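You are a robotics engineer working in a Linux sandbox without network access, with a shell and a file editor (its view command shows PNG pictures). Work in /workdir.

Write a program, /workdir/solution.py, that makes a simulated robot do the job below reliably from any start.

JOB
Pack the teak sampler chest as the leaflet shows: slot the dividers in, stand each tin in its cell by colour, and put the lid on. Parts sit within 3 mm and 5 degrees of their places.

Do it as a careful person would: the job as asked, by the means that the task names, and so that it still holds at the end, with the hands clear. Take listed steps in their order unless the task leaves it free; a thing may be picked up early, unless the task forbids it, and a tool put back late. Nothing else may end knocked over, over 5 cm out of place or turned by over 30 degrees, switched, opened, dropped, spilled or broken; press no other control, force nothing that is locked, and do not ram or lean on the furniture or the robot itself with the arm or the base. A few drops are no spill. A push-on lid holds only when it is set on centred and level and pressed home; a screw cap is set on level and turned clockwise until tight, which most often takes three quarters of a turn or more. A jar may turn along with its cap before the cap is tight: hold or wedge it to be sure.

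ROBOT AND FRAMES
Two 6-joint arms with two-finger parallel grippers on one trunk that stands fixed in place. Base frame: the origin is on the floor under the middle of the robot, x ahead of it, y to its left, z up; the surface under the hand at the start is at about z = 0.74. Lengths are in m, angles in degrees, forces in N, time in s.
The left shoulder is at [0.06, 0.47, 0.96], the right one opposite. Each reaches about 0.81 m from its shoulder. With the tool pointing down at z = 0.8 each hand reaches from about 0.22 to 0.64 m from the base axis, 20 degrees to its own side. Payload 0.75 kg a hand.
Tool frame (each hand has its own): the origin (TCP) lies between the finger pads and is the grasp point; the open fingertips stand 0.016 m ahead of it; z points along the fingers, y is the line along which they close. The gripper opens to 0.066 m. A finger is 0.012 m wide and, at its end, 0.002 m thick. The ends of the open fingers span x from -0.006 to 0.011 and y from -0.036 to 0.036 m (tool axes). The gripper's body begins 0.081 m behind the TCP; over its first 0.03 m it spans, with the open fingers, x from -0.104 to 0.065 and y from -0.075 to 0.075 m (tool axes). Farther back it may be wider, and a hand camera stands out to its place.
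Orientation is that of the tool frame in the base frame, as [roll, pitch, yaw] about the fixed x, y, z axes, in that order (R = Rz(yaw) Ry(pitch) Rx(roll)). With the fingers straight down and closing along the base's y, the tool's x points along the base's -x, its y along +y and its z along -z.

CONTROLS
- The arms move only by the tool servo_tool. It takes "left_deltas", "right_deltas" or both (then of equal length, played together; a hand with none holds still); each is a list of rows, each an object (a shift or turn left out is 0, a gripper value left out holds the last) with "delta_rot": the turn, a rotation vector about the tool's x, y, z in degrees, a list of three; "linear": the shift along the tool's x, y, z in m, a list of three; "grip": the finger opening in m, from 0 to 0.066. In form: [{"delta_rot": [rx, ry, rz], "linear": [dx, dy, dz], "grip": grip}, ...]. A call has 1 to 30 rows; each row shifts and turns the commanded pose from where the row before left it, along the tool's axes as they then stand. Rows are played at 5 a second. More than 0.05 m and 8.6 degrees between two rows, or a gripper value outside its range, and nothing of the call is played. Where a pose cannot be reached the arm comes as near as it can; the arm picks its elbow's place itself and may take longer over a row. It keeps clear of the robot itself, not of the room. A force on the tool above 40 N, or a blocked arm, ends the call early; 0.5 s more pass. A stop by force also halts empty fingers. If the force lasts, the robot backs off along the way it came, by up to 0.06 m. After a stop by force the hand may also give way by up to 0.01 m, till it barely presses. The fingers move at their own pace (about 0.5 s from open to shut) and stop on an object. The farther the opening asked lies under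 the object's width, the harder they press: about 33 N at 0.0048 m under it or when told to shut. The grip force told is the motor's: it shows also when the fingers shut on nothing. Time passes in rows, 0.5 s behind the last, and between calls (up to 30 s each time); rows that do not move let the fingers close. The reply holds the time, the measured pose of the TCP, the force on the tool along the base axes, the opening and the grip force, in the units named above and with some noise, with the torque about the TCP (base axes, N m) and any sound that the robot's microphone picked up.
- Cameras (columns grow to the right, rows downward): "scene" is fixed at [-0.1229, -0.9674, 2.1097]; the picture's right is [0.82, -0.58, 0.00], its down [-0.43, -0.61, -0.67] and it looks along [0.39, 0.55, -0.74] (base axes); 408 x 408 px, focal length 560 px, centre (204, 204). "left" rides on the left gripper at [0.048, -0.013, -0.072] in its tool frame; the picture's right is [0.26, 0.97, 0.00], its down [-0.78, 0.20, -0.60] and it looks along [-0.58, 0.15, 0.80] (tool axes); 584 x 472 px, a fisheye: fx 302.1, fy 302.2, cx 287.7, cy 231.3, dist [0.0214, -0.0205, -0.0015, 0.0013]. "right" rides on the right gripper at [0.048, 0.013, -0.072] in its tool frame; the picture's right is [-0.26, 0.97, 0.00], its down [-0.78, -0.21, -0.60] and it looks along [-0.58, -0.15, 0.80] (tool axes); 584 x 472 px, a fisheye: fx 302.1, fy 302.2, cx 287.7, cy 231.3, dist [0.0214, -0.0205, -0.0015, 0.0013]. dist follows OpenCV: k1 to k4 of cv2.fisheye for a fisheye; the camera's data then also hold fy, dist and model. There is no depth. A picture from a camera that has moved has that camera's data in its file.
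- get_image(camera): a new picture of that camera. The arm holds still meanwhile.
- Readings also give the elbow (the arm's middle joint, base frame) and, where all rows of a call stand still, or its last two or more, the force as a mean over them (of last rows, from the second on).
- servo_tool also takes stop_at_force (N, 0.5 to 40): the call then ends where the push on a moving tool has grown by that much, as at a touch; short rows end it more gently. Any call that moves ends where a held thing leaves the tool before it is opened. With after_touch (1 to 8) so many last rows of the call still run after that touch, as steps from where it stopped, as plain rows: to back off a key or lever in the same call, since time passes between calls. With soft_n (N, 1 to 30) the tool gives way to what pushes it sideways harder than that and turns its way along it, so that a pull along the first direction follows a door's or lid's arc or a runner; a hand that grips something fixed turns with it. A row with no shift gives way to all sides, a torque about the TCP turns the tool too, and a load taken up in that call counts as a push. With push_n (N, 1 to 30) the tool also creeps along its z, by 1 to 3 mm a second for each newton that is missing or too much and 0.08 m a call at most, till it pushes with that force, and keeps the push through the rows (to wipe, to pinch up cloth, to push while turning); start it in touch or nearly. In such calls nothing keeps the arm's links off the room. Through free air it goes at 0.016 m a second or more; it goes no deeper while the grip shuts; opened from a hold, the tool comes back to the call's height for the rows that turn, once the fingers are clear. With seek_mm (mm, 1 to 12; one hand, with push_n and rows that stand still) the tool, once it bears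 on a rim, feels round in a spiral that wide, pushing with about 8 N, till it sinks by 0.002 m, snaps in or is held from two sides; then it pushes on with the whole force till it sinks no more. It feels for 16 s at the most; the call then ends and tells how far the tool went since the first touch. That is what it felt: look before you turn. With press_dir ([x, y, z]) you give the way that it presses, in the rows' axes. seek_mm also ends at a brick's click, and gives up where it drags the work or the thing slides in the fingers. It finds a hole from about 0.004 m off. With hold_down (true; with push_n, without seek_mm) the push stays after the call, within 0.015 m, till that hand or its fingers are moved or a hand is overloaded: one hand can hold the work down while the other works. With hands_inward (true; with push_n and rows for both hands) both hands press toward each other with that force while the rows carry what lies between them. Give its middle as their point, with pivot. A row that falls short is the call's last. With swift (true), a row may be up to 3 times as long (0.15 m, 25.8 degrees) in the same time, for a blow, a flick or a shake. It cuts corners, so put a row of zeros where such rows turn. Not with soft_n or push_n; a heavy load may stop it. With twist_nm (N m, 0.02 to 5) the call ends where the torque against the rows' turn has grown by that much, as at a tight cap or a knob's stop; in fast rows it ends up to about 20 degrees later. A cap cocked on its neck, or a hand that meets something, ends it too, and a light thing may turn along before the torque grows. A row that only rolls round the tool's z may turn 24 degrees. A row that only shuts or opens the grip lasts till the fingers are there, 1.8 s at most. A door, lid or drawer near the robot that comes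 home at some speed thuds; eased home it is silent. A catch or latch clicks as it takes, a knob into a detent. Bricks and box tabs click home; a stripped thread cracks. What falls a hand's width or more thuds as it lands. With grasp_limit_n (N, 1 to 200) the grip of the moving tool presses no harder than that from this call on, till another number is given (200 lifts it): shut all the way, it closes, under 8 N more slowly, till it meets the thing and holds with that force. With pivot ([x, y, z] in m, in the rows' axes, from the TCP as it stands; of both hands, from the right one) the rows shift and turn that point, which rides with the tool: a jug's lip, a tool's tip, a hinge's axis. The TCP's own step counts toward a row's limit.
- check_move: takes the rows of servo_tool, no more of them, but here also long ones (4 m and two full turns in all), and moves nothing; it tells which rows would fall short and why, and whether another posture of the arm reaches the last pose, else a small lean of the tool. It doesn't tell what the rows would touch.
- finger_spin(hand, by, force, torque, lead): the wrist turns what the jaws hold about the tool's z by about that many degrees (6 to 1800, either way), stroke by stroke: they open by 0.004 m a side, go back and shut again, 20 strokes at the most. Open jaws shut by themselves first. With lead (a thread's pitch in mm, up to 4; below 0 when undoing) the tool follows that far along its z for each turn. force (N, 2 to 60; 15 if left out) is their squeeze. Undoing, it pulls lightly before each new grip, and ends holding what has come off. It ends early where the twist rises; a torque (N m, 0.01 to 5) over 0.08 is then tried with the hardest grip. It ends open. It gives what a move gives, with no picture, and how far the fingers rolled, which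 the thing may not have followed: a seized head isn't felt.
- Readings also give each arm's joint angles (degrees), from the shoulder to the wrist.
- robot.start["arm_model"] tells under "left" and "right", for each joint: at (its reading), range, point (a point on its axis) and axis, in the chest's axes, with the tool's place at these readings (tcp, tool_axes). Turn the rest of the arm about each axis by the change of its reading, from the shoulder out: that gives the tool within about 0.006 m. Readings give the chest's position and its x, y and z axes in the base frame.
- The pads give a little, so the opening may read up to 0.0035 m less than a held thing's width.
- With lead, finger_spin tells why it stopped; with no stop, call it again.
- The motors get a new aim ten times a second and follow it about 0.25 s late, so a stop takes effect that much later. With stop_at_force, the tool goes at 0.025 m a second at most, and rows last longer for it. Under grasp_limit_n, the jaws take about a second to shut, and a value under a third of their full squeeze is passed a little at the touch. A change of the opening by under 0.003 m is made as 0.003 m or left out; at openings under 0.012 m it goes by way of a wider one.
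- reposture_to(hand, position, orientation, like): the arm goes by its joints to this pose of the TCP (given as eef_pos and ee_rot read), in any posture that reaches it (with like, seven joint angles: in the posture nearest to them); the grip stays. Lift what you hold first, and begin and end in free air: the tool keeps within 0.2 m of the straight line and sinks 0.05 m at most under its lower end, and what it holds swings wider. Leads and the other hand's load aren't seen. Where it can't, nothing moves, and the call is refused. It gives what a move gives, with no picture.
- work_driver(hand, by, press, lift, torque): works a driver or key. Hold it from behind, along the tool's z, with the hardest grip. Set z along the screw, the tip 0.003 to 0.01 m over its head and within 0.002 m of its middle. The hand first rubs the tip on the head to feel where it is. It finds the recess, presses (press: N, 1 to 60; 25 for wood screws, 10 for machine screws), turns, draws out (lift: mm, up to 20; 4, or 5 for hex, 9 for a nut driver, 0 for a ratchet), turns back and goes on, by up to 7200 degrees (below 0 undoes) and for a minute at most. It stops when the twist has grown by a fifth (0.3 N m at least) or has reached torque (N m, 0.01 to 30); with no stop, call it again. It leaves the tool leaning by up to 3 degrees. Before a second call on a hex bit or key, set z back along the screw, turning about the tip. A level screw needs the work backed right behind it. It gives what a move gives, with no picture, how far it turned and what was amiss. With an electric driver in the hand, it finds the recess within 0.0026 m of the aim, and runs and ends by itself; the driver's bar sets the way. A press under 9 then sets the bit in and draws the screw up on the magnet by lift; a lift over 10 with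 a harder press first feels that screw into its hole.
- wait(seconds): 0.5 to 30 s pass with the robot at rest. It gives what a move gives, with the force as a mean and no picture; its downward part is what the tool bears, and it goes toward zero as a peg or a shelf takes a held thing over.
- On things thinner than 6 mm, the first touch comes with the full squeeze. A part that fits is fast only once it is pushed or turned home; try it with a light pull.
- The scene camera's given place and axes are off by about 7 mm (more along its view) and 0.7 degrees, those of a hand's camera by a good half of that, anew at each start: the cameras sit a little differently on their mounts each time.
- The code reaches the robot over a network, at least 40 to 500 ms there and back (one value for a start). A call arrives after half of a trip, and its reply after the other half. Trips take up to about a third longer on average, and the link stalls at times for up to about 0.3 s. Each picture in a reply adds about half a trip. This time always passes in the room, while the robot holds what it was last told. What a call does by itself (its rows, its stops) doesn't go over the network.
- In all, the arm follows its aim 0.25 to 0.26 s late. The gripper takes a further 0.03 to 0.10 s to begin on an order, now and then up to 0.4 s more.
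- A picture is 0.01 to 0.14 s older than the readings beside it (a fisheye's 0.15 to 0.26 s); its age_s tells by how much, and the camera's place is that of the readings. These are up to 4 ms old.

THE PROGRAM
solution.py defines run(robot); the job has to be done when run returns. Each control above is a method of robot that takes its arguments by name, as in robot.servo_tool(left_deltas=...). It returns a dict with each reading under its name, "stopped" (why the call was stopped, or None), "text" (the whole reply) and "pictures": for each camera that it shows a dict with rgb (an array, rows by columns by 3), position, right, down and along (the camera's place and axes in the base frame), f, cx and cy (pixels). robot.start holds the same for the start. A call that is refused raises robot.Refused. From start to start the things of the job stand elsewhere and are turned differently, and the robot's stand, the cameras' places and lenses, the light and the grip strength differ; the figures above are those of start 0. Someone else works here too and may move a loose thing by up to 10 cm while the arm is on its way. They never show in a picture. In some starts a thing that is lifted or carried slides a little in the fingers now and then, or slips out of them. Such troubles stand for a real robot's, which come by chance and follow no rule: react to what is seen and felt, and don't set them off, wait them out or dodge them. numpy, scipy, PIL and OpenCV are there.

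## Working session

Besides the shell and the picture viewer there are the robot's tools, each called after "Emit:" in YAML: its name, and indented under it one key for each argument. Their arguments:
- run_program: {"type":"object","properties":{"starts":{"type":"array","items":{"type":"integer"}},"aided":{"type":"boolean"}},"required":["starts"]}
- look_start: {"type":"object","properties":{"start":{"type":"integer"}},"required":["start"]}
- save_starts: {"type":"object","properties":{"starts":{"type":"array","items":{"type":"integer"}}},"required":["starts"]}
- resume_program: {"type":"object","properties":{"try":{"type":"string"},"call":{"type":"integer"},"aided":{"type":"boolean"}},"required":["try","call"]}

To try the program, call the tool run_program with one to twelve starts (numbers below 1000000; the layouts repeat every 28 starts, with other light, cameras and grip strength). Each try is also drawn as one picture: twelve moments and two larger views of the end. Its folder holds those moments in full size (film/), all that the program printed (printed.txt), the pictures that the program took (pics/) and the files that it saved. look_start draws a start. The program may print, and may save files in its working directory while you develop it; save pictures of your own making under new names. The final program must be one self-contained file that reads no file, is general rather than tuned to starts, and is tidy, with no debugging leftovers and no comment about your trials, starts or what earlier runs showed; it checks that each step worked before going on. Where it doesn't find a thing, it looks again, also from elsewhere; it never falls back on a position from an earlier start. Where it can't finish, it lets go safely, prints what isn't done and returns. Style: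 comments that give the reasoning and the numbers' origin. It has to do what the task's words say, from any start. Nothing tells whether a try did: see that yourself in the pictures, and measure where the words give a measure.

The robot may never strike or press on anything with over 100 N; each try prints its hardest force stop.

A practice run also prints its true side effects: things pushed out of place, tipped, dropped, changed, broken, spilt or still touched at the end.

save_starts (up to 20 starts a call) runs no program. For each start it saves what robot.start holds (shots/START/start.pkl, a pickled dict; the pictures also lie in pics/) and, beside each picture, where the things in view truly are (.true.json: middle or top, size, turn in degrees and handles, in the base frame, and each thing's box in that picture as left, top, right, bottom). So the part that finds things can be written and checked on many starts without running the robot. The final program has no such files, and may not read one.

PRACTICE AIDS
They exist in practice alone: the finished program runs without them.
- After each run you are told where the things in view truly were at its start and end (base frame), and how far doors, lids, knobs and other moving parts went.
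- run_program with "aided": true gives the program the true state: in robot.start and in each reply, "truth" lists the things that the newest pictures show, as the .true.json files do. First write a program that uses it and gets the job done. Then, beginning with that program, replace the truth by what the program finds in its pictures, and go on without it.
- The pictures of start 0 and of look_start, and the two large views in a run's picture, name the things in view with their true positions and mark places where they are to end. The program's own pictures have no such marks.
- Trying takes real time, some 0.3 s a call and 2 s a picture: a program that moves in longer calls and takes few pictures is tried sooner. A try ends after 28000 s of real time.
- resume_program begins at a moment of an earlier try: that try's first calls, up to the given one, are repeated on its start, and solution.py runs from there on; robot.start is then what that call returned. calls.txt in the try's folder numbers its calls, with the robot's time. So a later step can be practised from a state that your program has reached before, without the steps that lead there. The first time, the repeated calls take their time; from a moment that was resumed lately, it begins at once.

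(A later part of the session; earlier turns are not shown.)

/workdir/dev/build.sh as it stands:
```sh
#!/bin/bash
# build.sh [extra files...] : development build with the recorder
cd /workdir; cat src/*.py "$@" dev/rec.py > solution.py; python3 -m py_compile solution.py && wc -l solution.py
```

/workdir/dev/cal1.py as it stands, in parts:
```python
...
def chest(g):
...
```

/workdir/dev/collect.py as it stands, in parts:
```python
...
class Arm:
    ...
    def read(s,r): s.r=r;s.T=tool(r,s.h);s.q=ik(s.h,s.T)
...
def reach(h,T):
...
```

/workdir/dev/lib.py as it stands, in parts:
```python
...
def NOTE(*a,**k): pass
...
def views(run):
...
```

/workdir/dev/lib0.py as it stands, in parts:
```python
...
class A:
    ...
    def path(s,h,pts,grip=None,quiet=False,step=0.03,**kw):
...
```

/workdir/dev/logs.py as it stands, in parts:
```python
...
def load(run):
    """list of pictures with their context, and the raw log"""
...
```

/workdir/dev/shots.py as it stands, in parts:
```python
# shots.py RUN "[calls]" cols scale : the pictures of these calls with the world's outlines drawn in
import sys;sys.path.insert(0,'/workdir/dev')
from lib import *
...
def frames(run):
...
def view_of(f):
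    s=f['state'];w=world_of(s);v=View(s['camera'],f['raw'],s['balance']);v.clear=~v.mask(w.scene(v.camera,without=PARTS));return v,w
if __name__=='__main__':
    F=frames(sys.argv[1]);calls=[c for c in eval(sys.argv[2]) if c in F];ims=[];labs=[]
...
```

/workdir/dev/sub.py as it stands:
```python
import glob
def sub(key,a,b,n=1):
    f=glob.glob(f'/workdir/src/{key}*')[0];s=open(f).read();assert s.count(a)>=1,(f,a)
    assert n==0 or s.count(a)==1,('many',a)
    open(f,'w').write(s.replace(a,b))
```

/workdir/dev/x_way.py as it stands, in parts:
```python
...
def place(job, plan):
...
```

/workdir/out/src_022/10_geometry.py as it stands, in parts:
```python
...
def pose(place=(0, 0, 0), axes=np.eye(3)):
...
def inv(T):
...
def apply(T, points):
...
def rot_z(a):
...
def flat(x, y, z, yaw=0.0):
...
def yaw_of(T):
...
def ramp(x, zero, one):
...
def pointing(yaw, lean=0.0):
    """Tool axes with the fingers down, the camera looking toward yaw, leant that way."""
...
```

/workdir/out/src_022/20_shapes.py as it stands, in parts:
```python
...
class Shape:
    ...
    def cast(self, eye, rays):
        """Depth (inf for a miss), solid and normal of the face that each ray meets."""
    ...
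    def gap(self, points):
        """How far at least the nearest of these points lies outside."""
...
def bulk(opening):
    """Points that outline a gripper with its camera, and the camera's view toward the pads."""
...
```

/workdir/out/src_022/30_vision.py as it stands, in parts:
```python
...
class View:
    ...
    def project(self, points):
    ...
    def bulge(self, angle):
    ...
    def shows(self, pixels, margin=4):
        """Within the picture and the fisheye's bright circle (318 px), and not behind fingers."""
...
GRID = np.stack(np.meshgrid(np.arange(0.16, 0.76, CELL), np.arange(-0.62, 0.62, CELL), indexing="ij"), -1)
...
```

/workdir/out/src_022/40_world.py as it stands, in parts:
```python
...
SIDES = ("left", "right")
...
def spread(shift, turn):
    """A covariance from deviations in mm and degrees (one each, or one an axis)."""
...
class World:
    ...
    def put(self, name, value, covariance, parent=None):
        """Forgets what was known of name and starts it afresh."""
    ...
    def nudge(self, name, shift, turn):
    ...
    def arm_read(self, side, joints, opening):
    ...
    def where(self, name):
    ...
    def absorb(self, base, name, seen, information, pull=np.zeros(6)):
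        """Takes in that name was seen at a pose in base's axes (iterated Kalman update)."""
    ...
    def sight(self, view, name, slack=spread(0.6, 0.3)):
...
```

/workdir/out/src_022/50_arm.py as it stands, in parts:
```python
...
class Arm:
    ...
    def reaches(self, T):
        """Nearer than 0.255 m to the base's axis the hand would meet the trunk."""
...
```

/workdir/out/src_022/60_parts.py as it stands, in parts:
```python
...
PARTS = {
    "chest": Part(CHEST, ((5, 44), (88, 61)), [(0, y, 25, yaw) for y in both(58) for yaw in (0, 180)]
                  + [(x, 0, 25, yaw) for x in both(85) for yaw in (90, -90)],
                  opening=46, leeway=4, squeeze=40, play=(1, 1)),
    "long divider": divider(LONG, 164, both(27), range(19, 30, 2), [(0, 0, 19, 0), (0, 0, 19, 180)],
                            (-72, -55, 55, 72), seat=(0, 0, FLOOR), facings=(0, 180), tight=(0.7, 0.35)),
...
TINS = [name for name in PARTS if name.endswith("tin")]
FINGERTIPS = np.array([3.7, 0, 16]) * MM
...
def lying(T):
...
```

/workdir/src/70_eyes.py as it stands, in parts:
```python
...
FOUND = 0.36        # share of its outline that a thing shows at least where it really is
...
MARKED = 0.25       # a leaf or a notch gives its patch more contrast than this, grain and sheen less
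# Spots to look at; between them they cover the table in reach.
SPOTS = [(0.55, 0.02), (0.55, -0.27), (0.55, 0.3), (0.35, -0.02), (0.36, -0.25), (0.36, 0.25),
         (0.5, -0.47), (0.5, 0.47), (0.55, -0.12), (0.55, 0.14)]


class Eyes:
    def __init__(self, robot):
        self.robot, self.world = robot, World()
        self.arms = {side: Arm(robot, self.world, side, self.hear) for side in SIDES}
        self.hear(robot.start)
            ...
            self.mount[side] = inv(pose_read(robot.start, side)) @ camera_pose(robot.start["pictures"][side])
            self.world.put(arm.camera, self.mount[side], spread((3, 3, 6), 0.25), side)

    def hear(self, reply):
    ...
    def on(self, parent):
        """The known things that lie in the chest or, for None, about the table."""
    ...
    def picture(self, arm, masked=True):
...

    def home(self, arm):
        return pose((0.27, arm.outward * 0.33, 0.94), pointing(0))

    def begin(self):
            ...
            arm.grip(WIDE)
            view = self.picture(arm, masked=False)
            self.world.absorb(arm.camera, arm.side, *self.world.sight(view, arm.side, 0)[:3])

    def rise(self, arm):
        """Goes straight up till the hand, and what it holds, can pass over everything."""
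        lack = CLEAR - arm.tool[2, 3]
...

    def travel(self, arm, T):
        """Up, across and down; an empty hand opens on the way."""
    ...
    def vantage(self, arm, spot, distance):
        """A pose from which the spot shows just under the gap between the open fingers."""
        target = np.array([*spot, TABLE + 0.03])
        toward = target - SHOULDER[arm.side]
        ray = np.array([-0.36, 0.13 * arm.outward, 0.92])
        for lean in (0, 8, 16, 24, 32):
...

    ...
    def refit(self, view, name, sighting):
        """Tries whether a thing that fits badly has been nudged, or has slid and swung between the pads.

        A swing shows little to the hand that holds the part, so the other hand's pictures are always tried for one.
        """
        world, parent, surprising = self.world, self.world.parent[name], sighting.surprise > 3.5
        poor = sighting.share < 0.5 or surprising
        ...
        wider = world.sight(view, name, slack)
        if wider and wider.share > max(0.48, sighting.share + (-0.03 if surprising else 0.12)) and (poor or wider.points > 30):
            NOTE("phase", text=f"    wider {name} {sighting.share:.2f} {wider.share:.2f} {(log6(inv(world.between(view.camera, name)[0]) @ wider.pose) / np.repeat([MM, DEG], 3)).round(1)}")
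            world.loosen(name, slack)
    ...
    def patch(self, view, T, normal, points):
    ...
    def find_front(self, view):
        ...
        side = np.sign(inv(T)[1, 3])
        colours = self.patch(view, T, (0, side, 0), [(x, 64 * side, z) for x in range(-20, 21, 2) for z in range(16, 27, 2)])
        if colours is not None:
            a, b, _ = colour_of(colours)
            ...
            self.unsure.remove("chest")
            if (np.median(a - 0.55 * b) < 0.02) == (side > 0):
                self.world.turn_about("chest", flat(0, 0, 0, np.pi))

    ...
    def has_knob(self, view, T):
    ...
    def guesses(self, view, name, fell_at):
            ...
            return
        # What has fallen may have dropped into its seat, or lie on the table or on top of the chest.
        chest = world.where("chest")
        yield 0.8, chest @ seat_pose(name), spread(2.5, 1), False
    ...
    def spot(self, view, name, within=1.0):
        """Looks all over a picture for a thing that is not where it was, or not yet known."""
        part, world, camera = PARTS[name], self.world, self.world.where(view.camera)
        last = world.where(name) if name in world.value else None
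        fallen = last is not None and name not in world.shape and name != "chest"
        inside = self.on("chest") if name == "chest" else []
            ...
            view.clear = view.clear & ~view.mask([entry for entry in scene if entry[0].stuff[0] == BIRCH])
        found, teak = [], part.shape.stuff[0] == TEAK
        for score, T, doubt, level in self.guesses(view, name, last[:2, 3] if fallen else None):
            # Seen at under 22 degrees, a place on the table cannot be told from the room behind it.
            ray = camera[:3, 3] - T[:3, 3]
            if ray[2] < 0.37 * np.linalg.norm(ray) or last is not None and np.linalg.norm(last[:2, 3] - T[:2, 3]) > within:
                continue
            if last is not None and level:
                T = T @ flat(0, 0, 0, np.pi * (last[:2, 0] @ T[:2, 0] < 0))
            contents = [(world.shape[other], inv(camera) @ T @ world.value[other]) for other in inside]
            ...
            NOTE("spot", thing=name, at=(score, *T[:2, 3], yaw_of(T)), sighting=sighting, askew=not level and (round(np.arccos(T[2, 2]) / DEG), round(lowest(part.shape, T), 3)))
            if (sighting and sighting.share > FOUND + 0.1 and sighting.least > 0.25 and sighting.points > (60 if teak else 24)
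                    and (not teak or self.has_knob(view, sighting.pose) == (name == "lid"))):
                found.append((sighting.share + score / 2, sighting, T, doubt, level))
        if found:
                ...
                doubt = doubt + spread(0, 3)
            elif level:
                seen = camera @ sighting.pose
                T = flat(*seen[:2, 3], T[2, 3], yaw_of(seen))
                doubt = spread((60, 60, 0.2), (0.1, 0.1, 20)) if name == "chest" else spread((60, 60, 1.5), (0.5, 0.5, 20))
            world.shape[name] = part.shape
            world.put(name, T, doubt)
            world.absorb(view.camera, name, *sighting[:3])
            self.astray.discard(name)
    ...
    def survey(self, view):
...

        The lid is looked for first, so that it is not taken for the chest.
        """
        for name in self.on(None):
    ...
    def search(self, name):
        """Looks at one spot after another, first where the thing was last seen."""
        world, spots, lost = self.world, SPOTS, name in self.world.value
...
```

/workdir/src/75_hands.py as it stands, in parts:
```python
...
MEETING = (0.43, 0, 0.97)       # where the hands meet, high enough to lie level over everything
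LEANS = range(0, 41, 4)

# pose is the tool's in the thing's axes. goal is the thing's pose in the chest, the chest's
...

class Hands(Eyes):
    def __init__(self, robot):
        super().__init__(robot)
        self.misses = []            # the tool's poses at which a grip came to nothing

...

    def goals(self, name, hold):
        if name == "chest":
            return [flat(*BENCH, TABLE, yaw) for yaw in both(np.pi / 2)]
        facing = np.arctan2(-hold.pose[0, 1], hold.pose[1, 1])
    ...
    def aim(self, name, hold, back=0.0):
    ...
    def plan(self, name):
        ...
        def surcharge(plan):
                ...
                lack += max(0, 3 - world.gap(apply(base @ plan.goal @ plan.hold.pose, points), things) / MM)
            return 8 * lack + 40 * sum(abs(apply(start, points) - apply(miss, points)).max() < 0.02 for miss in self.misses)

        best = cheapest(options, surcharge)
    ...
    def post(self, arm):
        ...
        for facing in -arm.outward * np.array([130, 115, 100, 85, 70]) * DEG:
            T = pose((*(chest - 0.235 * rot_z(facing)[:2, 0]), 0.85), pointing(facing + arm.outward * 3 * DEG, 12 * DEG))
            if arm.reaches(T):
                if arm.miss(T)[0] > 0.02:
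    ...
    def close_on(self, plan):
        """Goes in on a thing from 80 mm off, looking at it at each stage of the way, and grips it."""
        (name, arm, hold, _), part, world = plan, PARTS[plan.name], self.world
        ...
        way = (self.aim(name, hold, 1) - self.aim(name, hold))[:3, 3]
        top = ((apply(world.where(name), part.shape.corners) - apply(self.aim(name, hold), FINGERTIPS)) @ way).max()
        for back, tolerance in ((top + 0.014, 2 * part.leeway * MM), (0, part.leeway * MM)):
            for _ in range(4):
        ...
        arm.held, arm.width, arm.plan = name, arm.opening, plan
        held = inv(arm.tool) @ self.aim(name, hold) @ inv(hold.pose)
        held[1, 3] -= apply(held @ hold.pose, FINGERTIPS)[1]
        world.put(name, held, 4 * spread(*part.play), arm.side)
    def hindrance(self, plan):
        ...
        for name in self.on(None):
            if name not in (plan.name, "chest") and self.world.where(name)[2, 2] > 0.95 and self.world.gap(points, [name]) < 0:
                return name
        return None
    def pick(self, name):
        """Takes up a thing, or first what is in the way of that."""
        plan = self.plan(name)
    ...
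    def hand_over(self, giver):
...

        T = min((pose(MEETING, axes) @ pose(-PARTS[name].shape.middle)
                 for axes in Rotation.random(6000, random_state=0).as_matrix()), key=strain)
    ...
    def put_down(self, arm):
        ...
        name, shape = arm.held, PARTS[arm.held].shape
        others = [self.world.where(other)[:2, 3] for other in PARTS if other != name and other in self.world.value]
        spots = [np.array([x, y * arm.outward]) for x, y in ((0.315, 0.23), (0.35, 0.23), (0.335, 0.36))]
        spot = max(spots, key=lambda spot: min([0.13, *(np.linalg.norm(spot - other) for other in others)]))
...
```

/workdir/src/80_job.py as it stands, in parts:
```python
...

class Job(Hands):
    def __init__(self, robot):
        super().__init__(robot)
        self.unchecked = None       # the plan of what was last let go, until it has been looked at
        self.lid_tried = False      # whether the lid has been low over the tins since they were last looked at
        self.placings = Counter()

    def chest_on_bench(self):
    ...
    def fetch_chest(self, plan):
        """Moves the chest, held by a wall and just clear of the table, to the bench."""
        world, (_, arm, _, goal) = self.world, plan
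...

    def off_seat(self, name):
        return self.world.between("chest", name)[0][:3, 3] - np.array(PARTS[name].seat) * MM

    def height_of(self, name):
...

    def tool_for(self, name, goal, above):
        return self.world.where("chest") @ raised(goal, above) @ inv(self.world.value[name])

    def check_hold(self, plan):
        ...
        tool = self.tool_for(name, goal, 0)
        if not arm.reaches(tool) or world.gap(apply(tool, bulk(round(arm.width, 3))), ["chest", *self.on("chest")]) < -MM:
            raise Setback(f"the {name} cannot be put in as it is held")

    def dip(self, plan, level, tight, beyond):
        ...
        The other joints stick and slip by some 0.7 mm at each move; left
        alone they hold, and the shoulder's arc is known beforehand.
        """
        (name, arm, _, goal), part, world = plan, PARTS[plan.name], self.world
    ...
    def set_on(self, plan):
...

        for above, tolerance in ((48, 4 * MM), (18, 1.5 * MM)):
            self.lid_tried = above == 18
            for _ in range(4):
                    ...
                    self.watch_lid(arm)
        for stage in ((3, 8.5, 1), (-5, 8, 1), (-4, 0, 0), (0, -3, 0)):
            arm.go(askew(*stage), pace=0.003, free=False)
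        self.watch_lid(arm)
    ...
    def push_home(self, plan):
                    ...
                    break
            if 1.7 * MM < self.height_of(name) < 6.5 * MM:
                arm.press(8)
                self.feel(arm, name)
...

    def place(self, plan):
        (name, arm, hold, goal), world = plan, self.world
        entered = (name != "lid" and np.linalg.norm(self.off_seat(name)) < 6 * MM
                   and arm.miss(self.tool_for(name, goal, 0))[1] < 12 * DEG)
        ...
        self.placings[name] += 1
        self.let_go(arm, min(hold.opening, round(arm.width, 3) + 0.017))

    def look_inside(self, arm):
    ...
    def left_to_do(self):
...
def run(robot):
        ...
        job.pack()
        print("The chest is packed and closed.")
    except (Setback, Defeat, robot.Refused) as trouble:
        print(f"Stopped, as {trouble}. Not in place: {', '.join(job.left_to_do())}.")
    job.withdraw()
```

```bash
cd /workdir/dev; cat > cover.py <<'EOF'
# cover.py : which places on the table the search views show well (tin-sized patch, steep enough, near enough)
import sys;sys.path.insert(0,'/workdir/dev')
from lib import *
from shots import frames,view_of,world_of
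F=frames('024_start69');log=pickle.load(open('/workdir/runs/024_start69/log.pkl','rb'))
start=log[0][2]
for c,p in start['pictures'].items(): p['rgb']=cv2.imdecode(p['rgb'],1)
class R: pass
R.start=start
E=Eyes(R);views={h:next(view_of(f)[0] for f in F.values() if f['h']==h and 'state' in f and f['state']['opening'][h]>.064) for h in SIDES}
G=GRID[::8,::8]
def covered(arm,T,far=.42):
    cam=T@E.mount[arm.side];v=views[arm.side];ok=True
    for dx,dy,z in ((.03,0,.76),(-.03,0,.76),(0,.03,.76),(0,-.03,.76)):
        P=np.dstack([G+(dx,dy),np.full(G.shape[:2],z)]);ok=ok&v.shows(v.project(apply(inv(cam),P)))
    ray=cam[:3,3]-np.dstack([G,np.full(G.shape[:2],.744)]);d=np.linalg.norm(ray,axis=-1)
    return ok&(ray[...,2]>.5*d)&(d<far)
def report(spots,dists=(.32,.25)):
    n=np.zeros(G.shape[:2],int)
    for d,s in product(dists,spots):
        for arm in sorted(E.arms.values(),key=lambda a:-s[1]*a.outward):
            T=E.vantage(arm,s,d)
            if T is not None: n+=covered(arm,T);print(s,d,arm.side,T[:3,3].round(2),end=' | ');break
        else: print(s,d,'NONE',end=' | ')
    print()
    for i in range(len(G))[::-1]: print(f'{G[i,0,0]:.2f}',''.join(' .123456789'[min(k+1,10)] if k else '.' for k in n[i,::-1]))
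if __name__=='__main__':
    report(eval(sys.argv[1]) if len(sys.argv)>1 else SPOTS)
    print('reach (fingers down, any yaw, z=.77)')
    for i in range(len(G))[::-1][::2]:
        print(f'{G[i,0,0]:.2f}',''.join('#' if any(a.reaches(pose((*g,.77),pointing(y,l))) for a in E.arms.values() for y in np.arange(8)*np.pi/4 for l in (0,.4)) else '.' for g in G[i,::-1]))
EOF
python3 cover.py
```

```text
(0.55, 0.02) 0.32 left [0.46 0.06 0.98] | (0.55, -0.27) 0.32 right [ 0.48 -0.27  0.99] | (0.55, 0.3) 0.32 left [0.48 0.29 0.99] | (0.35, -0.02) 0.32 right [ 0.29 -0.06  0.99] | (0.36, -0.25) 0.32 right [ 0.29 -0.27  0.99] | (0.36, 0.25) 0.32 left [0.29 0.27 0.99] | (0.5, -0.47) 0.32 right [ 0.43 -0.44  0.99] | (0.5, 0.47) 0.32 left [0.43 0.44 0.99] | (0.55, -0.12) 0.32 right [ 0.48 -0.14  0.99] | (0.55, 0.14) 0.32 left [0.48 0.15 0.99] | (0.55, 0.02) 0.25 left [0.49 0.05 0.92] | (0.55, -0.27) 0.25 right [ 0.5  -0.27  0.93] | (0.55, 0.3) 0.25 left [0.5  0.29 0.93] | (0.35, -0.02) 0.25 right [ 0.31 -0.04  0.93] | (0.36, -0.25) 0.25 right [ 0.31 -0.26  0.93] | (0.36, 0.25) 0.25 left [0.31 0.26 0.93] | (0.5, -0.47) 0.25 right [ 0.46 -0.45  0.93] | (0.5, 0.47) 0.25 left [0.46 0.45 0.93] | (0.55, -0.12) 0.25 right [ 0.5  -0.13  0.93] | (0.55, 0.14) 0.25 left [0.5  0.15 0.93] | 
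0.74 ......11111.11111122221211111232222121111111112...11111.......
0.72 ...111111111321112222222211122333222211111111221..11111111....
0.70 1111111111122221222222331122233333223311111122211.11111111111.
0.68 11111111112223333333435422323443344333222222332111.11112111111
0.66 1122211112222334534445642222444554333333222444211111112221111.
0.64 .12233223332244456445554442346655443323332444431112233333211..
0.62 .23333442332344456655544443445664444333324444433111444333331..
0.60 .23334444334444557665444444444454444442244454443312344433331..
0.58 11234444453444555776554444444323444434345555444434234443332...
0.56 11234444445444455676665554553322344334555685444444234444321...
0.54 1123444554544445578876556654322223344456688764444333554442....
0.52 .23444555655544578898756665532322333554688876665334555544321..
0.50 .24445555654666669999778888885446555777899986666544555554321.2
0.48 22345555567555556778898777889766676677899998555556755555432222
0.46 22345555666644556777677789999989877878788999533335666554432222
0.44 22344455555553445554776779998799989999886676543355555544432222
0.42 22344455543333233445566779878779899999887764442333344454422222
0.40 22233443333333322222335557667678988766765554333333333344322222
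0.38 22222333322222222222222335566667786544565543332222223333222222
0.36 22212322222222222222221112334444555444455333222222222223212222
0.34 21111122222222222222211..1123343344333322322222222222221111122
0.32 11.1111222222222222221....11222333333324222222222222221111.111
0.30 ...111111112222222222211.....12222232232222222222211111111...1
0.28 ........11111112222222221...1222234333222222221111111.........
0.26 .............11111222222222232344433222222211111..............
0.24 ................11112222223455455332222221111.................
0.22 ..................1112222444554533222222111...................
0.20 ....................112444444543322222211.....................
0.18 .....................1334443322121222111......................
0.16 .....................12333333211111111........................
reach (fingers down, any yaw, z=.77)
0.74 ..............................................................
0.70 ################.............................#################
0.66 #####################...................######################
0.62 #########################...........##########################
0.58 ############################.....#############################
0.54 ##############################.###############################
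0.50 ##############################################################
0.46 ##############################################################
0.42 ##############################################################
0.38 ##############################################################
0.34 ##############################################################
0.30 ##############################################################
0.26 ##....##....#####################################....##....###
0.22 #............###########.............###########............##
0.18 ................#####...................#####.................
```

```bash
cd /workdir/dev; cp -r ../src ../out/src_024; python3 - <<'EOF'
from sub import sub
sub('70','for lean in (0, 8, 16, 24, 32):','for lean in (0, 8, 16, 24, 32, -16, -32):')
sub('70','''         (0.5, -0.47), (0.5, 0.47), (0.55, -0.12), (0.55, 0.14)]''','''         (0.5, -0.47), (0.5, 0.47), (0.55, -0.12), (0.55, 0.14), (0.26, -0.33), (0.26, 0.33), (0.3, -0.52), (0.3, 0.52)]''')
EOF
python3 cover.py | head -32
```

```text
(0.55, 0.02) 0.32 left [0.46 0.06 0.98] | (0.55, -0.27) 0.32 right [ 0.48 -0.27  0.99] | (0.55, 0.3) 0.32 left [0.48 0.29 0.99] | (0.35, -0.02) 0.32 right [ 0.29 -0.06  0.99] | (0.36, -0.25) 0.32 right [ 0.29 -0.27  0.99] | (0.36, 0.25) 0.32 left [0.29 0.27 0.99] | (0.5, -0.47) 0.32 right [ 0.43 -0.44  0.99] | (0.5, 0.47) 0.32 left [0.43 0.44 0.99] | (0.55, -0.12) 0.32 right [ 0.48 -0.14  0.99] | (0.55, 0.14) 0.32 left [0.48 0.15 0.99] | (0.26, -0.33) 0.32 right [ 0.24 -0.31  1.  ] | (0.26, 0.33) 0.32 left [0.24 0.31 1.  ] | (0.3, -0.52) 0.32 right [ 0.3  -0.49  1.  ] | (0.3, 0.52) 0.32 left [0.3  0.49 1.  ] | (0.55, 0.02) 0.25 left [0.49 0.05 0.92] | (0.55, -0.27) 0.25 right [ 0.5  -0.27  0.93] | (0.55, 0.3) 0.25 left [0.5  0.29 0.93] | (0.35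, -0.02) 0.25 right [ 0.31 -0.04  0.93] | (0.36, -0.25) 0.25 right [ 0.31 -0.26  0.93] | (0.36, 0.25) 0.25 left [0.31 0.26 0.93] | (0.5, -0.47) 0.25 right [ 0.46 -0.45  0.93] | (0.5, 0.47) 0.25 left [0.46 0.45 0.93] | (0.55, -0.12) 0.25 right [ 0.5  -0.13  0.93] | (0.55, 0.14) 0.25 left [0.5  0.15 0.93] | (0.26, -0.33) 0.25 right [ 0.21 -0.34  0.93] | (0.26, 0.33) 0.25 left [0.21 0.34 0.93] | (0.3, -0.52) 0.25 right [ 0.26 -0.49  0.93] | (0.3, 0.52) 0.25 left [0.26 0.49 0.93] | 
0.74 ......11111.11111122221211111232222121111111112...11111.......
0.72 ...111111111321112222222211122333222211111111221..11111111....
0.70 1111111111122221222222331122233333223311111122211.11111111111.
0.68 11111111112223333333435422323443344333222222332111.11112111111
0.66 1122211112222334534445642222444554333333222444211111112221111.
0.64 .12233223332244456445554442346655443323332444431112233333211..
0.62 .23333442332344456655544443445664444333324444433111444333331..
0.60 .23334444334444557665444444444454444442244454443312344433331..
0.58 11234444453444555776554444444323444434345555444434234443332...
0.56 11234444445444455676665554553322344334555685444444234444321...
0.54 1124555654544445578876556654322223344456688764444333554553....
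0.52 1345667756555445788987566655323223335546888766653345556664321.
0.50 14666777565467666999977888888544655577789998666754455567654313
0.48 44567776567556667888898777889766676677899999666656755567654443
0.46 44567776666645667888777789999989877878789999644435666566654444
0.44 44577676555555667775886779998799989999897798765555555556764444
0.42 44677776543335455777777879878779899999999997664533344466755444
0.40 45566764333345545654557667667678988777987788776533333357655544
0.38 55555674322234566654444546566667786545787777776522223366555554
0.36 55545764222235666654443322334444555444577567666653222457545554
0.34 544455665224666666544331.1123343344333334556666655324555544453
0.32 34345556645666666654431...112223333333243456666665554555543431
0.30 333555555556666665543311.....122222322322355666666555555553332
0.28 3334444455555556555322221...1222234333222245565555555444443331
0.26 23344444444434444442222222223234443322222233444434444444443322
0.24 22344444433333334211222222345545533222222111333333334444443222
0.22 22344443333332222211122224445545332222221122222233333344443222
0.20 22233233332222222211112444444543322222211.12222222233332332222
0.18 22232222111222222222123344433221212332232222222222111222232222
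0.16 22211221111111222222234443333211123333222222222111111122112222
reach (fingers down, any yaw, z=.77)
```

```bash
cd /workdir/dev; cat sub.py; cat judge.py; cat > /tmp/tidy1.py <<'EOF'
import sys;sys.path.insert(0,'/workdir/dev')
from sub import sub
# ---- geometry
sub('10','from collections import Counter, namedtuple\n','''"""Packs the teak sampler chest: three dividers, six tins by colour, and the lid.

The arms are read millimetres and degrees off, while a divider has only 0.6 mm of
play in its grooves, so all fine work is steered by sight. Solid models of the parts
are fitted to the edges in the hand cameras' pictures, and one Kalman filter keeps
the parts' poses together with the errors of the arms and the cameras.

The chest is first moved to where both arms reach all of it. Then each part, in the
leaflet's order, is found, gripped, measured in the fingers, lined up over its seat,
lowered, let go and looked at again. What has been moved or has slipped is searched
for anew; what has fallen over is righted by passing it to the other hand.
"""
from collections import Counter, namedtuple
''')
sub('10','''cv2.setNumThreads(1)
MM, DEG = 1e-3, np.pi / 180
TABLE = 0.74
''','''cv2.setNumThreads(1)    # the room's clock runs by processor time, and threads would add to it
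MM, DEG = 1e-3, np.pi / 180
TABLE = 0.74            # its height, as the robot's description gives it
''')
sub('10','''def ramp(x, zero, one):
''','''def ramp(x, zero, one):
    """0 up to the one value, 1 from the other on, and a straight line between them."""
''')
sub('10','# The arm: three links and a ball wrist, as in robot.start["arm_model"].','# The arm: three links and a ball wrist, with the lengths of robot.start["arm_model"].')
# ---- shapes
sub('20','''# Shapes: unions of convex solids, each of one stuff, in mm about the middle
# of the thing's foot.
''','''# Shapes: unions of convex solids, each of one stuff, in mm about the middle
# of the thing's foot. The sizes are measured from close pictures of the parts.
''')
sub('20','''STEP = 1.0 * MM


class Shape:
''','''STEP = 1.0 * MM     # between the points along an edge: two or three pixels at the fingers' distance


class Shape:
    """Keeps the solids' planes, to cast rays at, and points along their edges, to look for in pictures."""

''')
sub('20','''    """Two fingers, each a wedge on a root, and the body; measured from their outlines."""''','''    """Two fingers, each a wedge on a root, as their outlines show; the body as the description has it."""''')
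# ---- vision
sub('30','''    """Red over green and green over blue, as logarithms, and the brightness."""''','''    """Red over green and green over blue, as logarithms, and the brightness; the 3 tames the grain in black."""''')
sub('30','''    0.14 from the table, the birch dividers, the trays and all greys.
''','''    0.14 from the table, the birch dividers, the trays and all greys. Each ramp
    spans the gap between a stuff's measured colours and those of its surroundings.
''')
sub('30','''    """The commonest bright, warm colour of a picture that is mostly table."""''','''    """The commonest bright, warm colour of a picture that is mostly table; it gives the camera's cast."""''')
sub('30','''    def bulge(self, angle):
''','''    def bulge(self, angle):
        """OpenCV's fisheye polynomial."""
''')
sub('30','''        distance = np.linalg.norm(points, axis=1)
        open_to_view =''','''        # An edge shows where stuffs meet, where the depth leaps, or where a top meets a side.
        distance = np.linalg.norm(points, axis=1)
        open_to_view =''')
sub('30','''        merit = ramp(here / (light + 20), 0.015, 0.06) * (here > before) * (here >= after)
''','''        # The grain makes slopes of up to 1.5 % of the brightness; four times that is a plain edge.
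        merit = ramp(here / (light + 20), 0.015, 0.06) * (here > before) * (here >= after)
''')
sub('30','''        fine = 0.25 * (after - before)''','''        # A parabola through three samples places the steepest spot between them.
        fine = 0.25 * (after - before)''')
sub('30','''    so each counts as if it were good to 1 px, not to the 0.3 px it scatters by.
''','''    so each counts as if it were good to 1 px, not to the 0.3 px it scatters by.
    A point whose edges have less merit than about 0.15 is as good as left out.
''')
sub('30','''    change, chance = np.zeros(6), np.random.default_rng(0)
''','''    change, chance = np.zeros(6), np.random.default_rng(0)
    # The first stage tries many guesses within three deviations; two more refine the best one.
''')
sub('30','''CELL = 2.5 * MM
GRID =''','''# A map of the table as far as the arms reach, in cells of two or three pixels.
CELL = 2.5 * MM
GRID =''')
sub('30','''        if len(half) == 2:
            margin =''','''        if len(half) == 2:
            # What lies past a thin thing's ends counts more, to tell a short divider from the long one.
            margin =''')
# ---- world
sub('40','''# Each joint reads off by a constant, and by some play that changes as it moves.
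''','''# Each joint reads off by a constant, and by some play that changes as it moves. Together
# these deviations make up the 2 to 6 degrees by which the tool lies off its reading.
''')
sub('40','''class World:
    def __init__(self):
''','''class World:
    """Each entry has six numbers: a pose in its parent's axes, or an arm's joint errors.

    A thing's parent is the hand that holds it, the chest that it lies in, or None.
    Only things whose place is known have a shape.
    """

    def __init__(self):
''')
sub('40','''    def nudge(self, name, shift, turn):
''','''    def nudge(self, name, shift, turn):
        """Allows for a thing having slid by some mm and degrees."""
''')
sub('40','''    def arm_read(self, side, joints, opening):
''','''    def arm_read(self, side, joints, opening):
        """What is known of a joint's play fades within about 5 degrees of its travel."""
''')
sub('40','''        """Takes in that name was seen at a pose in base's axes (iterated Kalman update)."""''','''        """Takes in that name was seen at a pose in base's axes (iterated Kalman update).

        No picture is trusted beyond 0.1 mm, to which a camera's place is steady.
        """''')
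sub('40','''    def sight(self, view, name, slack=spread(0.6, 0.3)):
''','''    def sight(self, view, name, slack=spread(0.6, 0.3)):
        """Fits a thing or a gripper where the filter has it; the slack covers what the shapes are off by."""
''')
# ---- arm
sub('50','''WIDE = 0.066
''','''WIDE = 0.066        # the gripper's full opening
''')
sub('50','''        """Plays commanded joint angles as rows."""''','''        """Plays commanded joint angles as rows, split to stay under 0.05 m and 8.6 degrees each."""''')
sub('50','''        The shoulder then stays at its band's edge, ready to go on; the others would creep there.
''','''        The shoulder then stays at its band's edge, ready to go on; the others would creep there.
        Two rows of rest cover the 0.25 s by which the arm is late, and the age of the next picture.
''')
sub('50','''        """Takes the TCP straight to T; the tool turns as the joints' own blend would."""''','''        """Takes the TCP straight to T, at pace m a row; the tool turns as the joints' own blend would."""''')
sub('50','''        if self.held and self.opening < self.width / 2:
''','''        # The fingers keep squeezing, so they shut when they lose what they hold.
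        if self.held and self.opening < self.width / 2:
''')
sub('50','''        self.command = self.held = self.width = self.plan = None
''','''        self.command = None                         # the pose that the rows have added up to
        self.held = self.width = self.plan = None   # what the hand holds, the opening on it, and what for
''')
# ---- parts
sub('60','''    squeeze: float          # N
''','''    squeeze: float          # N: enough for its weight and leverage, and no more
''')
sub('60','''FINGERTIPS = np.array([3.7, 0, 16]) * MM
TRAY_FLOOR = TABLE + 4 * MM
RIM = 48 * MM               # of the chest, over the table
''','''FINGERTIPS = np.array([3.7, 0, 16]) * MM    # their middle, in the tool's axes
TRAY_FLOOR = TABLE + 4 * MM
RIM = 48 * MM                               # of the chest, over the table
''')
sub('60','''def lying(T):
''','''def lying(T):
    """Whether a thing is nearer to lying on its side than to standing on either end."""
''')
EOF
python3 /tmp/tidy1.py
```

```text
import glob
def sub(key,a,b,n=1):
    f=glob.glob(f'/workdir/src/{key}*')[0];s=open(f).read();assert s.count(a)>=1,(f,a)
    assert n==0 or s.count(a)==1,('many',a)
    open(f,'w').write(s.replace(a,b))
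# judge.py RUNGLOB : true offsets of the parts from their seats when last seen (aided runs only)
import sys,glob,pickle,numpy as np
SEAT={'ginger tin':(-54,27),'smoked tin':(0,27),'rosella tin':(54,27),'oolong tin':(-54,-27),'jasmine tin':(0,-27),'pandan tin':(54,-27),'long divider':(0,0),'teak lid':(0,0)}
for d in sorted(glob.glob(f'/workdir/runs/{sys.argv[1]}')):
    out={};calls=pics=0
    for n,kw,r in pickle.load(open(d+'/log.pkl','rb')):
        if n=='note': continue
        calls+=1;pics+=n=='get_image'
        T=r.get('truth',[]);c=[t for t in T if t['name']=='teak chest']
        if not c: continue
        c=c[0];a=np.radians(c['yaw']);R=np.array([[np.cos(a),np.sin(a)],[-np.sin(a),np.cos(a)]])
        for t in T:
            p=R@(np.array(t['centre'][:2])-c['centre'][:2])*1000;nm=t['name']
            if nm=='short divider':
                if abs(p).max()<60: out['short'+'-+'[int(p[0]>0)]]=(p-[27*np.sign(p[0]),0],t['centre'][2])
            elif nm in SEAT: out[nm[:4]]=(p-SEAT[nm],t['centre'][2])
    print(d.split('/')[-1],calls,pics,' '.join(f"{k}({v[0][0]:.0f},{v[0][1]:.0f},{v[1]*1000:.0f})" for k,v in out.items()))
```

```bash
cd /workdir/dev; cat > /tmp/tidy2.py <<'EOF'
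import sys;sys.path.insert(0,'/workdir/dev')
from sub import sub
# ---- eyes
sub('70','''SPOTS = [(0.55, 0.02), (0.55, -0.27), (0.55, 0.3), (0.35, -0.02), (0.36, -0.25), (0.36, 0.25),
         (0.5, -0.47), (0.5, 0.47), (0.55, -0.12), (0.55, 0.14), (0.26, -0.33), (0.26, 0.33), (0.3, -0.52), (0.3, 0.52)]
''','''SPOTS = [(0.55, 0.02), (0.55, -0.27), (0.55, 0.3), (0.35, -0.02), (0.36, -0.25), (0.36, 0.25), (0.5, -0.47),
         (0.5, 0.47), (0.55, -0.12), (0.55, 0.14), (0.26, -0.33), (0.26, 0.33), (0.3, -0.52), (0.3, 0.52)]
''')
sub('70','# Spots to look at; between them they cover the table in reach.','# Spots to look at: a view is some 0.3 m wide, so between them they cover the table in reach.')
sub('70','''class Eyes:
    def __init__''','''class Eyes:
    """Keeps the world up to date from the two hand cameras."""

    def __init__''')
sub('70','''            self.world.put(arm.camera, self.mount[side], spread((3, 3, 6), 0.25), side)
''','''            # A hand's camera sits some 4 mm (more along its view) and 0.4 degrees off its given place.
            self.world.put(arm.camera, self.mount[side], spread((3, 3, 6), 0.25), side)
''')
sub('70','''    def home(self, arm):
''','''    def home(self, arm):
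        """Out of the other arm's way, near the own shoulder and high over the table."""
''')
sub('70','''            view = self.picture(arm, masked=False)
            self.world.absorb(arm.camera, arm.side, *self.world.sight(view, arm.side, 0)[:3])
''','''            if sighting := self.world.sight(self.picture(arm, masked=False), arm.side, 0):
                self.world.absorb(arm.camera, arm.side, *sighting[:3])
''')
sub('70','''        """Goes straight up till the hand, and what it holds, can pass over everything."""''','''        """Goes straight up till the hand, and what it holds, can pass over everything; gives that height."""''')
sub('70','''        """A pose from which the spot shows just under the gap between the open fingers."""''','''        """A pose from which the spot shows just under the gap between the open fingers.

        Far spots need the hand leant outward, those near the shoulder need it leant back.
        """''')
sub('70','''        """Tries whether a thing that fits badly has been nudged, or has slid and swung between the pads.

        A swing shows little to the hand that holds the part, so the other hand's pictures are always tried for one.
        """''','''        """Tries whether a thing that fits badly has been nudged, or has slid and swung between the pads.

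        A swing shows little to the hand that holds the part, so the other hand's pictures are
        always tried for one. More freedom always fits a little better, so it has to gain plainly.
        """''')
sub('70','''        if wider and wider.share > max(0.48, sighting.share + (-0.03 if surprising else 0.12)) and (poor or wider.points > 30):
''','''        needed = max(0.48, sighting.share + (-0.03 if surprising else 0.12))
        if wider and wider.share > needed and (poor or wider.points > 30):
''')
sub('70','''        colours = self.patch(view, T, (0, side, 0), [(x, 64 * side, z) for x in range(-20, 21, 2) for z in range(16, 27, 2)])
''','''        plate = [(x, 64 * side, z) for x in range(-20, 21, 2) for z in range(16, 27, 2)]
        colours = self.patch(view, T, (0, side, 0), plate)
''')
sub('70','''            if (np.median(a - 0.55 * b) < 0.02) == (side > 0):
''','''            brass = np.median(a - 0.55 * b) < 0.02      # teak is redder than that
            if brass == (side > 0):
''')
sub('70','''        # What has fallen may have dropped into its seat, or lie on the table or on top of the chest.
''','''        # What has fallen may have dropped into its seat, or lie on the chest or the table; tins roll far.
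''')
sub('70','''        """Looks all over a picture for a thing that is not where it was, or not yet known."""''','''        """Looks all over a picture for a thing that is not where it was, or not yet known.

        Colour proposes places; the outline, fitted at each of them, decides.
        """''')
sub('70','''        found, teak = [], part.shape.stuff[0] == TEAK
        for score, T, doubt, level in self.guesses(view, name, last[:2, 3] if fallen else None):
            # Seen at under 22 degrees, a place on the table cannot be told from the room behind it.
            ray = camera[:3, 3] - T[:3, 3]
            if ray[2] < 0.37 * np.linalg.norm(ray) or last is not None and np.linalg.norm(last[:2, 3] - T[:2, 3]) > within:
                continue
''','''        found, teak = [], part.shape.stuff[0] == TEAK
        for score, T, doubt, level in self.guesses(view, name, last[:2, 3] if fallen else None):
            # Seen at under 22 degrees, a place on the table cannot be told from the room behind it.
            ray = camera[:3, 3] - T[:3, 3]
            too_far = last is not None and np.linalg.norm(last[:2, 3] - T[:2, 3]) > within
            if too_far or ray[2] < 0.37 * np.linalg.norm(ray):
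                continue
''')
sub('70','''            if (sighting and sighting.share > FOUND + 0.1 and sighting.least > 0.25 and sighting.points > (60 if teak else 24)
                    and (not teak or self.has_knob(view, sighting.pose) == (name == "lid"))):
''','''            if not (sighting and sighting.share > FOUND + 0.1 and sighting.least > 0.25 and sighting.points > 24):
                continue
            if not teak or sighting.points > 60 and self.has_knob(view, sighting.pose) == (name == "lid"):
''')
sub('70','''            elif level:
                seen = camera @ sighting.pose
                T = flat(*seen[:2, 3], T[2, 3], yaw_of(seen))
                doubt = spread((60, 60, 0.2), (0.1, 0.1, 20)) if name == "chest" else spread((60, 60, 1.5), (0.5, 0.5, 20))
''','''            elif level:
                # All that is known beforehand is that it stands level: on the table, or less surely on a tray.
                seen = camera @ sighting.pose
                T = flat(*seen[:2, 3], T[2, 3], yaw_of(seen))
                height, tilt = (0.2, 0.1) if name == "chest" else (1.5, 0.5)
                doubt = spread((60, 60, height), (tilt, tilt, 20))
''')
sub('70','''        The lid is looked for first, so that it is not taken for the chest.
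''','''        Others move things by 0.1 m at most. The lid is looked for first, lest it be taken for the chest.
''')
sub('70','''        """Looks at one spot after another, first where the thing was last seen."""''','''        """Looks at one spot after another, first where the thing was last seen; then at all from nearer."""''')
# ---- hands
sub('75','''LEANS = range(0, 41, 4)
''','''LEANS = range(0, 41, 4)         # degrees; a hand reaches farther when it leans outward
''')
sub('75','''class Hands(Eyes):
    def __init__''','''class Hands(Eyes):
    """Chooses holds and takes them."""

    def __init__''')
sub('75','''    def goals(self, name, hold):
''','''    def goals(self, name, hold):
        """The poses, all alike for the job, in which a thing so held can end."""
''')
sub('75','''            return 8 * lack + 40 * sum(abs(apply(start, points) - apply(miss, points)).max() < 0.02 for miss in self.misses)
''','''            repeats = sum(abs(apply(start, points) - apply(miss, points)).max() < 0.02 for miss in self.misses)
            return 8 * lack + 40 * repeats
''')
sub('75','''            T = pose((*(chest - 0.235 * rot_z(facing)[:2, 0]), 0.85), pointing(facing + arm.outward * 3 * DEG, 12 * DEG))
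''','''            axes = pointing(facing + arm.outward * 3 * DEG, 12 * DEG)
            T = pose((*(chest - 0.235 * rot_z(facing)[:2, 0]), 0.85), axes)
''')
sub('75','''        """Goes in on a thing from 80 mm off, looking at it at each stage of the way, and grips it."""''','''        """Goes in on a thing from 80 mm off and grips it.

        The aim is mended from new pictures with the fingertips 14 mm short of the thing, and again at the hold.
        """''')
sub('75','''        top = ((apply(world.where(name), part.shape.corners) - apply(self.aim(name, hold), FINGERTIPS)) @ way).max()
''','''        top = ((apply(world.where(name), part.shape.corners) - apply(self.aim(name, hold), FINGERTIPS)) @ way).max()
''')
sub('75','''        held = inv(arm.tool) @ self.aim(name, hold) @ inv(hold.pose)
''','''        # The closing fingers have drawn the thing into their middle.
        held = inv(arm.tool) @ self.aim(name, hold) @ inv(hold.pose)
''')
sub('75','''            if name not in (plan.name, "chest") and self.world.where(name)[2, 2] > 0.95 and self.world.gap(points, [name]) < 0:
''','''            upright = self.world.where(name)[2, 2] > 0.95
            if name not in (plan.name, "chest") and upright and self.world.gap(points, [name]) < 0:
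''')
sub('75','''        """Takes up a thing, or first what is in the way of that."""''','''        """Takes up a thing, or first what is in the way of that; the hands keep 0.3 m apart."""''')
sub('75','''        T = min((pose(MEETING, axes)''','''        # 6000 ways of turning the part lie some 10 degrees apart.
        T = min((pose(MEETING, axes)''')
sub('75','''        others = [self.world.where(other)[:2, 3] for other in PARTS if other != name and other in self.world.value]
''','''        others = [self.world.where(other)[:2, 3] for other in PARTS if other != name and other in self.world.value]
''')
# ---- job
sub('80','''class Job(Hands):
    def __init__''','''class Job(Hands):
    """Puts the parts in; each step is chosen afresh from what the last pictures showed."""

    def __init__''')
sub('80','''        self.placings = Counter()
''','''        self.placings = Counter()   # how often each part has been put in
''')
sub('80','''        """Moves the chest, held by a wall and just clear of the table, to the bench."""''','''        """Moves the chest, held by a wall and 25 mm over the table (a tray's rim is 13), to the bench."""''')
sub('80','''    def off_seat(self, name):
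''','''    def off_seat(self, name):
        """Where a part's foot is from its seat, in the chest's axes."""
''')
sub('80','''    def tool_for(self, name, goal, above):
''','''    def tool_for(self, name, goal, above):
        """Where the tool has to be for the held part to hang so high over its goal."""
''')
sub('80','''        if not arm.reaches(tool) or world.gap(apply(tool, bulk(round(arm.width, 3))), ["chest", *self.on("chest")]) < -MM:
''','''        room = world.gap(apply(tool, bulk(round(arm.width, 3))), ["chest", *self.on("chest")])
        if not arm.reaches(tool) or room < -MM:
''')
sub('80','''        alone they hold, and the shoulder's arc is known beforehand.
        """''','''        alone they hold, and the shoulder's arc is known beforehand. A degree
        of it is some 9 mm; it starts 0.55 degrees over the level and goes on
        by beyond degrees. The bounds widen with each go, so that it ends.
        """''')
sub('80','''        for above, tolerance in ((48, 4 * MM), (18, 1.5 * MM)):
''','''        # It is lined up over the tins' tops, and again round them, 10 mm over the lip.
        for above, tolerance in ((48, 4 * MM), (18, 1.5 * MM)):
''')
sub('80','''        for stage in ((3, 8.5, 1), (-5, 8, 1), (-4, 0, 0), (0, -3, 0)):
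''','''        # Down till the corner hooks, back against the lip, level, and home.
        for stage in ((3, 8.5, 1), (-5, 8, 1), (-4, 0, 0), (0, -3, 0)):
''')
sub('80','''            if 1.7 * MM < self.height_of(name) < 6.5 * MM:
''','''            # A small rest of the way is friction in the grooves; more means that it stands on something.
            if 1.7 * MM < self.height_of(name) < 6.5 * MM:
''')
sub('80','''    def place(self, plan):
''','''    def place(self, plan):
        """Puts a held part in its seat and lets go; one that is in it already only needs mending."""
''')
sub('80','''        self.let_go(arm, min(hold.opening, round(arm.width, 3) + 0.017))
''','''        # The fingers open no wider than they must, to stay off the neighbours.
        self.let_go(arm, min(hold.opening, round(arm.width, 3) + 0.017))
''')
sub('80','''        print("The chest is packed and closed.")
    except (Setback, Defeat, robot.Refused) as trouble:
        print(f"Stopped, as {trouble}. Not in place: {', '.join(job.left_to_do())}.")
''','''        worst = max(np.linalg.norm(job.off_seat(name)[:2]) for name in TINS)
        print(f"The chest is packed and closed; the tins were measured within {worst / MM:.1f} mm of their places.")
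    except Exception as trouble:    # whatever it is, the hands have to be emptied and taken clear
        print(f"Stopped: {trouble}. Not in place: {', '.join(job.left_to_do())}.")
''')
EOF
python3 /tmp/tidy2.py
cat > final.sh <<'EOF'
#!/bin/bash
# final.sh [target] : the program without the development lines
cd /workdir; out=${1:-solution.py}; cat src/*.py | grep -v 'NOTE(' | grep -v 'fit\.last' > $out; python3 -m py_compile $out && wc -l $out; awk 'length>120 {print FILENAME": "FNR": "length}' $out
EOF
chmod +x final.sh; ./final.sh out/final_try.py; python3 -m pyflakes ../out/final_try.py 2>&1 | head
```

```text
1889 out/final_try.py
python3.13: No module named pyflakes
```

```bash
cd /workdir/dev; python3 - <<'EOF'
from sub import sub
sub('80','''        print(f"Stopped: {trouble}.''','''        NOTE("phase", text=__import__("traceback").format_exc())
        print(f"Stopped: {trouble}.''')
EOF
./final.sh out/final_try.py; cat > lint.py <<'EOF'
import ast,sys,builtins,re
src=open('/workdir/out/final_try.py').read();t=ast.parse(src)
loads={n.id for n in ast.walk(t) if isinstance(n,ast.Name) and isinstance(n.ctx,ast.Load)}|{n.attr for n in ast.walk(t) if isinstance(n,ast.Attribute) and isinstance(n.ctx,ast.Load)}
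for n in ast.walk(t):
    if isinstance(n,(ast.FunctionDef,ast.ClassDef)) and n.name not in loads and not n.name.startswith('__'): print('unused def',n.name)
    if isinstance(n,(ast.Import,ast.ImportFrom)):
        for a in n.names:
            if (a.asname or a.name) not in loads: print('unused import',a.name)
    if isinstance(n,ast.Attribute) and isinstance(n.ctx,ast.Store) and n.attr not in loads: print('unused attr',n.attr)
    if isinstance(n,ast.FunctionDef):
        L={m.id for m in ast.walk(n) if isinstance(m,ast.Name) and isinstance(m.ctx,ast.Load)}
        S={m.id for m in ast.walk(n) if isinstance(m,ast.Name) and isinstance(m.ctx,ast.Store)}|{a.arg for a in n.args.args}
        if S-L-{'_','self'}: print(n.name,'unused',S-L-{'_','self'})
for n in t.body:
    if isinstance(n,ast.Assign):
        for m in ast.walk(n):
            if isinstance(m,ast.Name) and isinstance(m.ctx,ast.Store) and m.id not in loads: print('unused global',m.id)
for i,l in enumerate(src.split('\n'),1):
    if re.search(r'\b(trial|tried|try|tries|run|runs|start \d|debug|truth|earlier)\b',l) and ('#' in l or '"""' in l): print(i,l)
EOF
python3 lint.py; ./build.sh
```

```text
1889 out/final_try.py
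unused def run
26 cv2.setNumThreads(1)    # the room's clock runs by processor time, and threads would add to it
504     # The first stage tries many guesses within three deviations; two more refine the best one.
734     """A step did not work; it may be tried again from a fresh look."""
878 # The parts, in the leaflet's order. The chest's x runs along it and its brass
1955 solution.py
```

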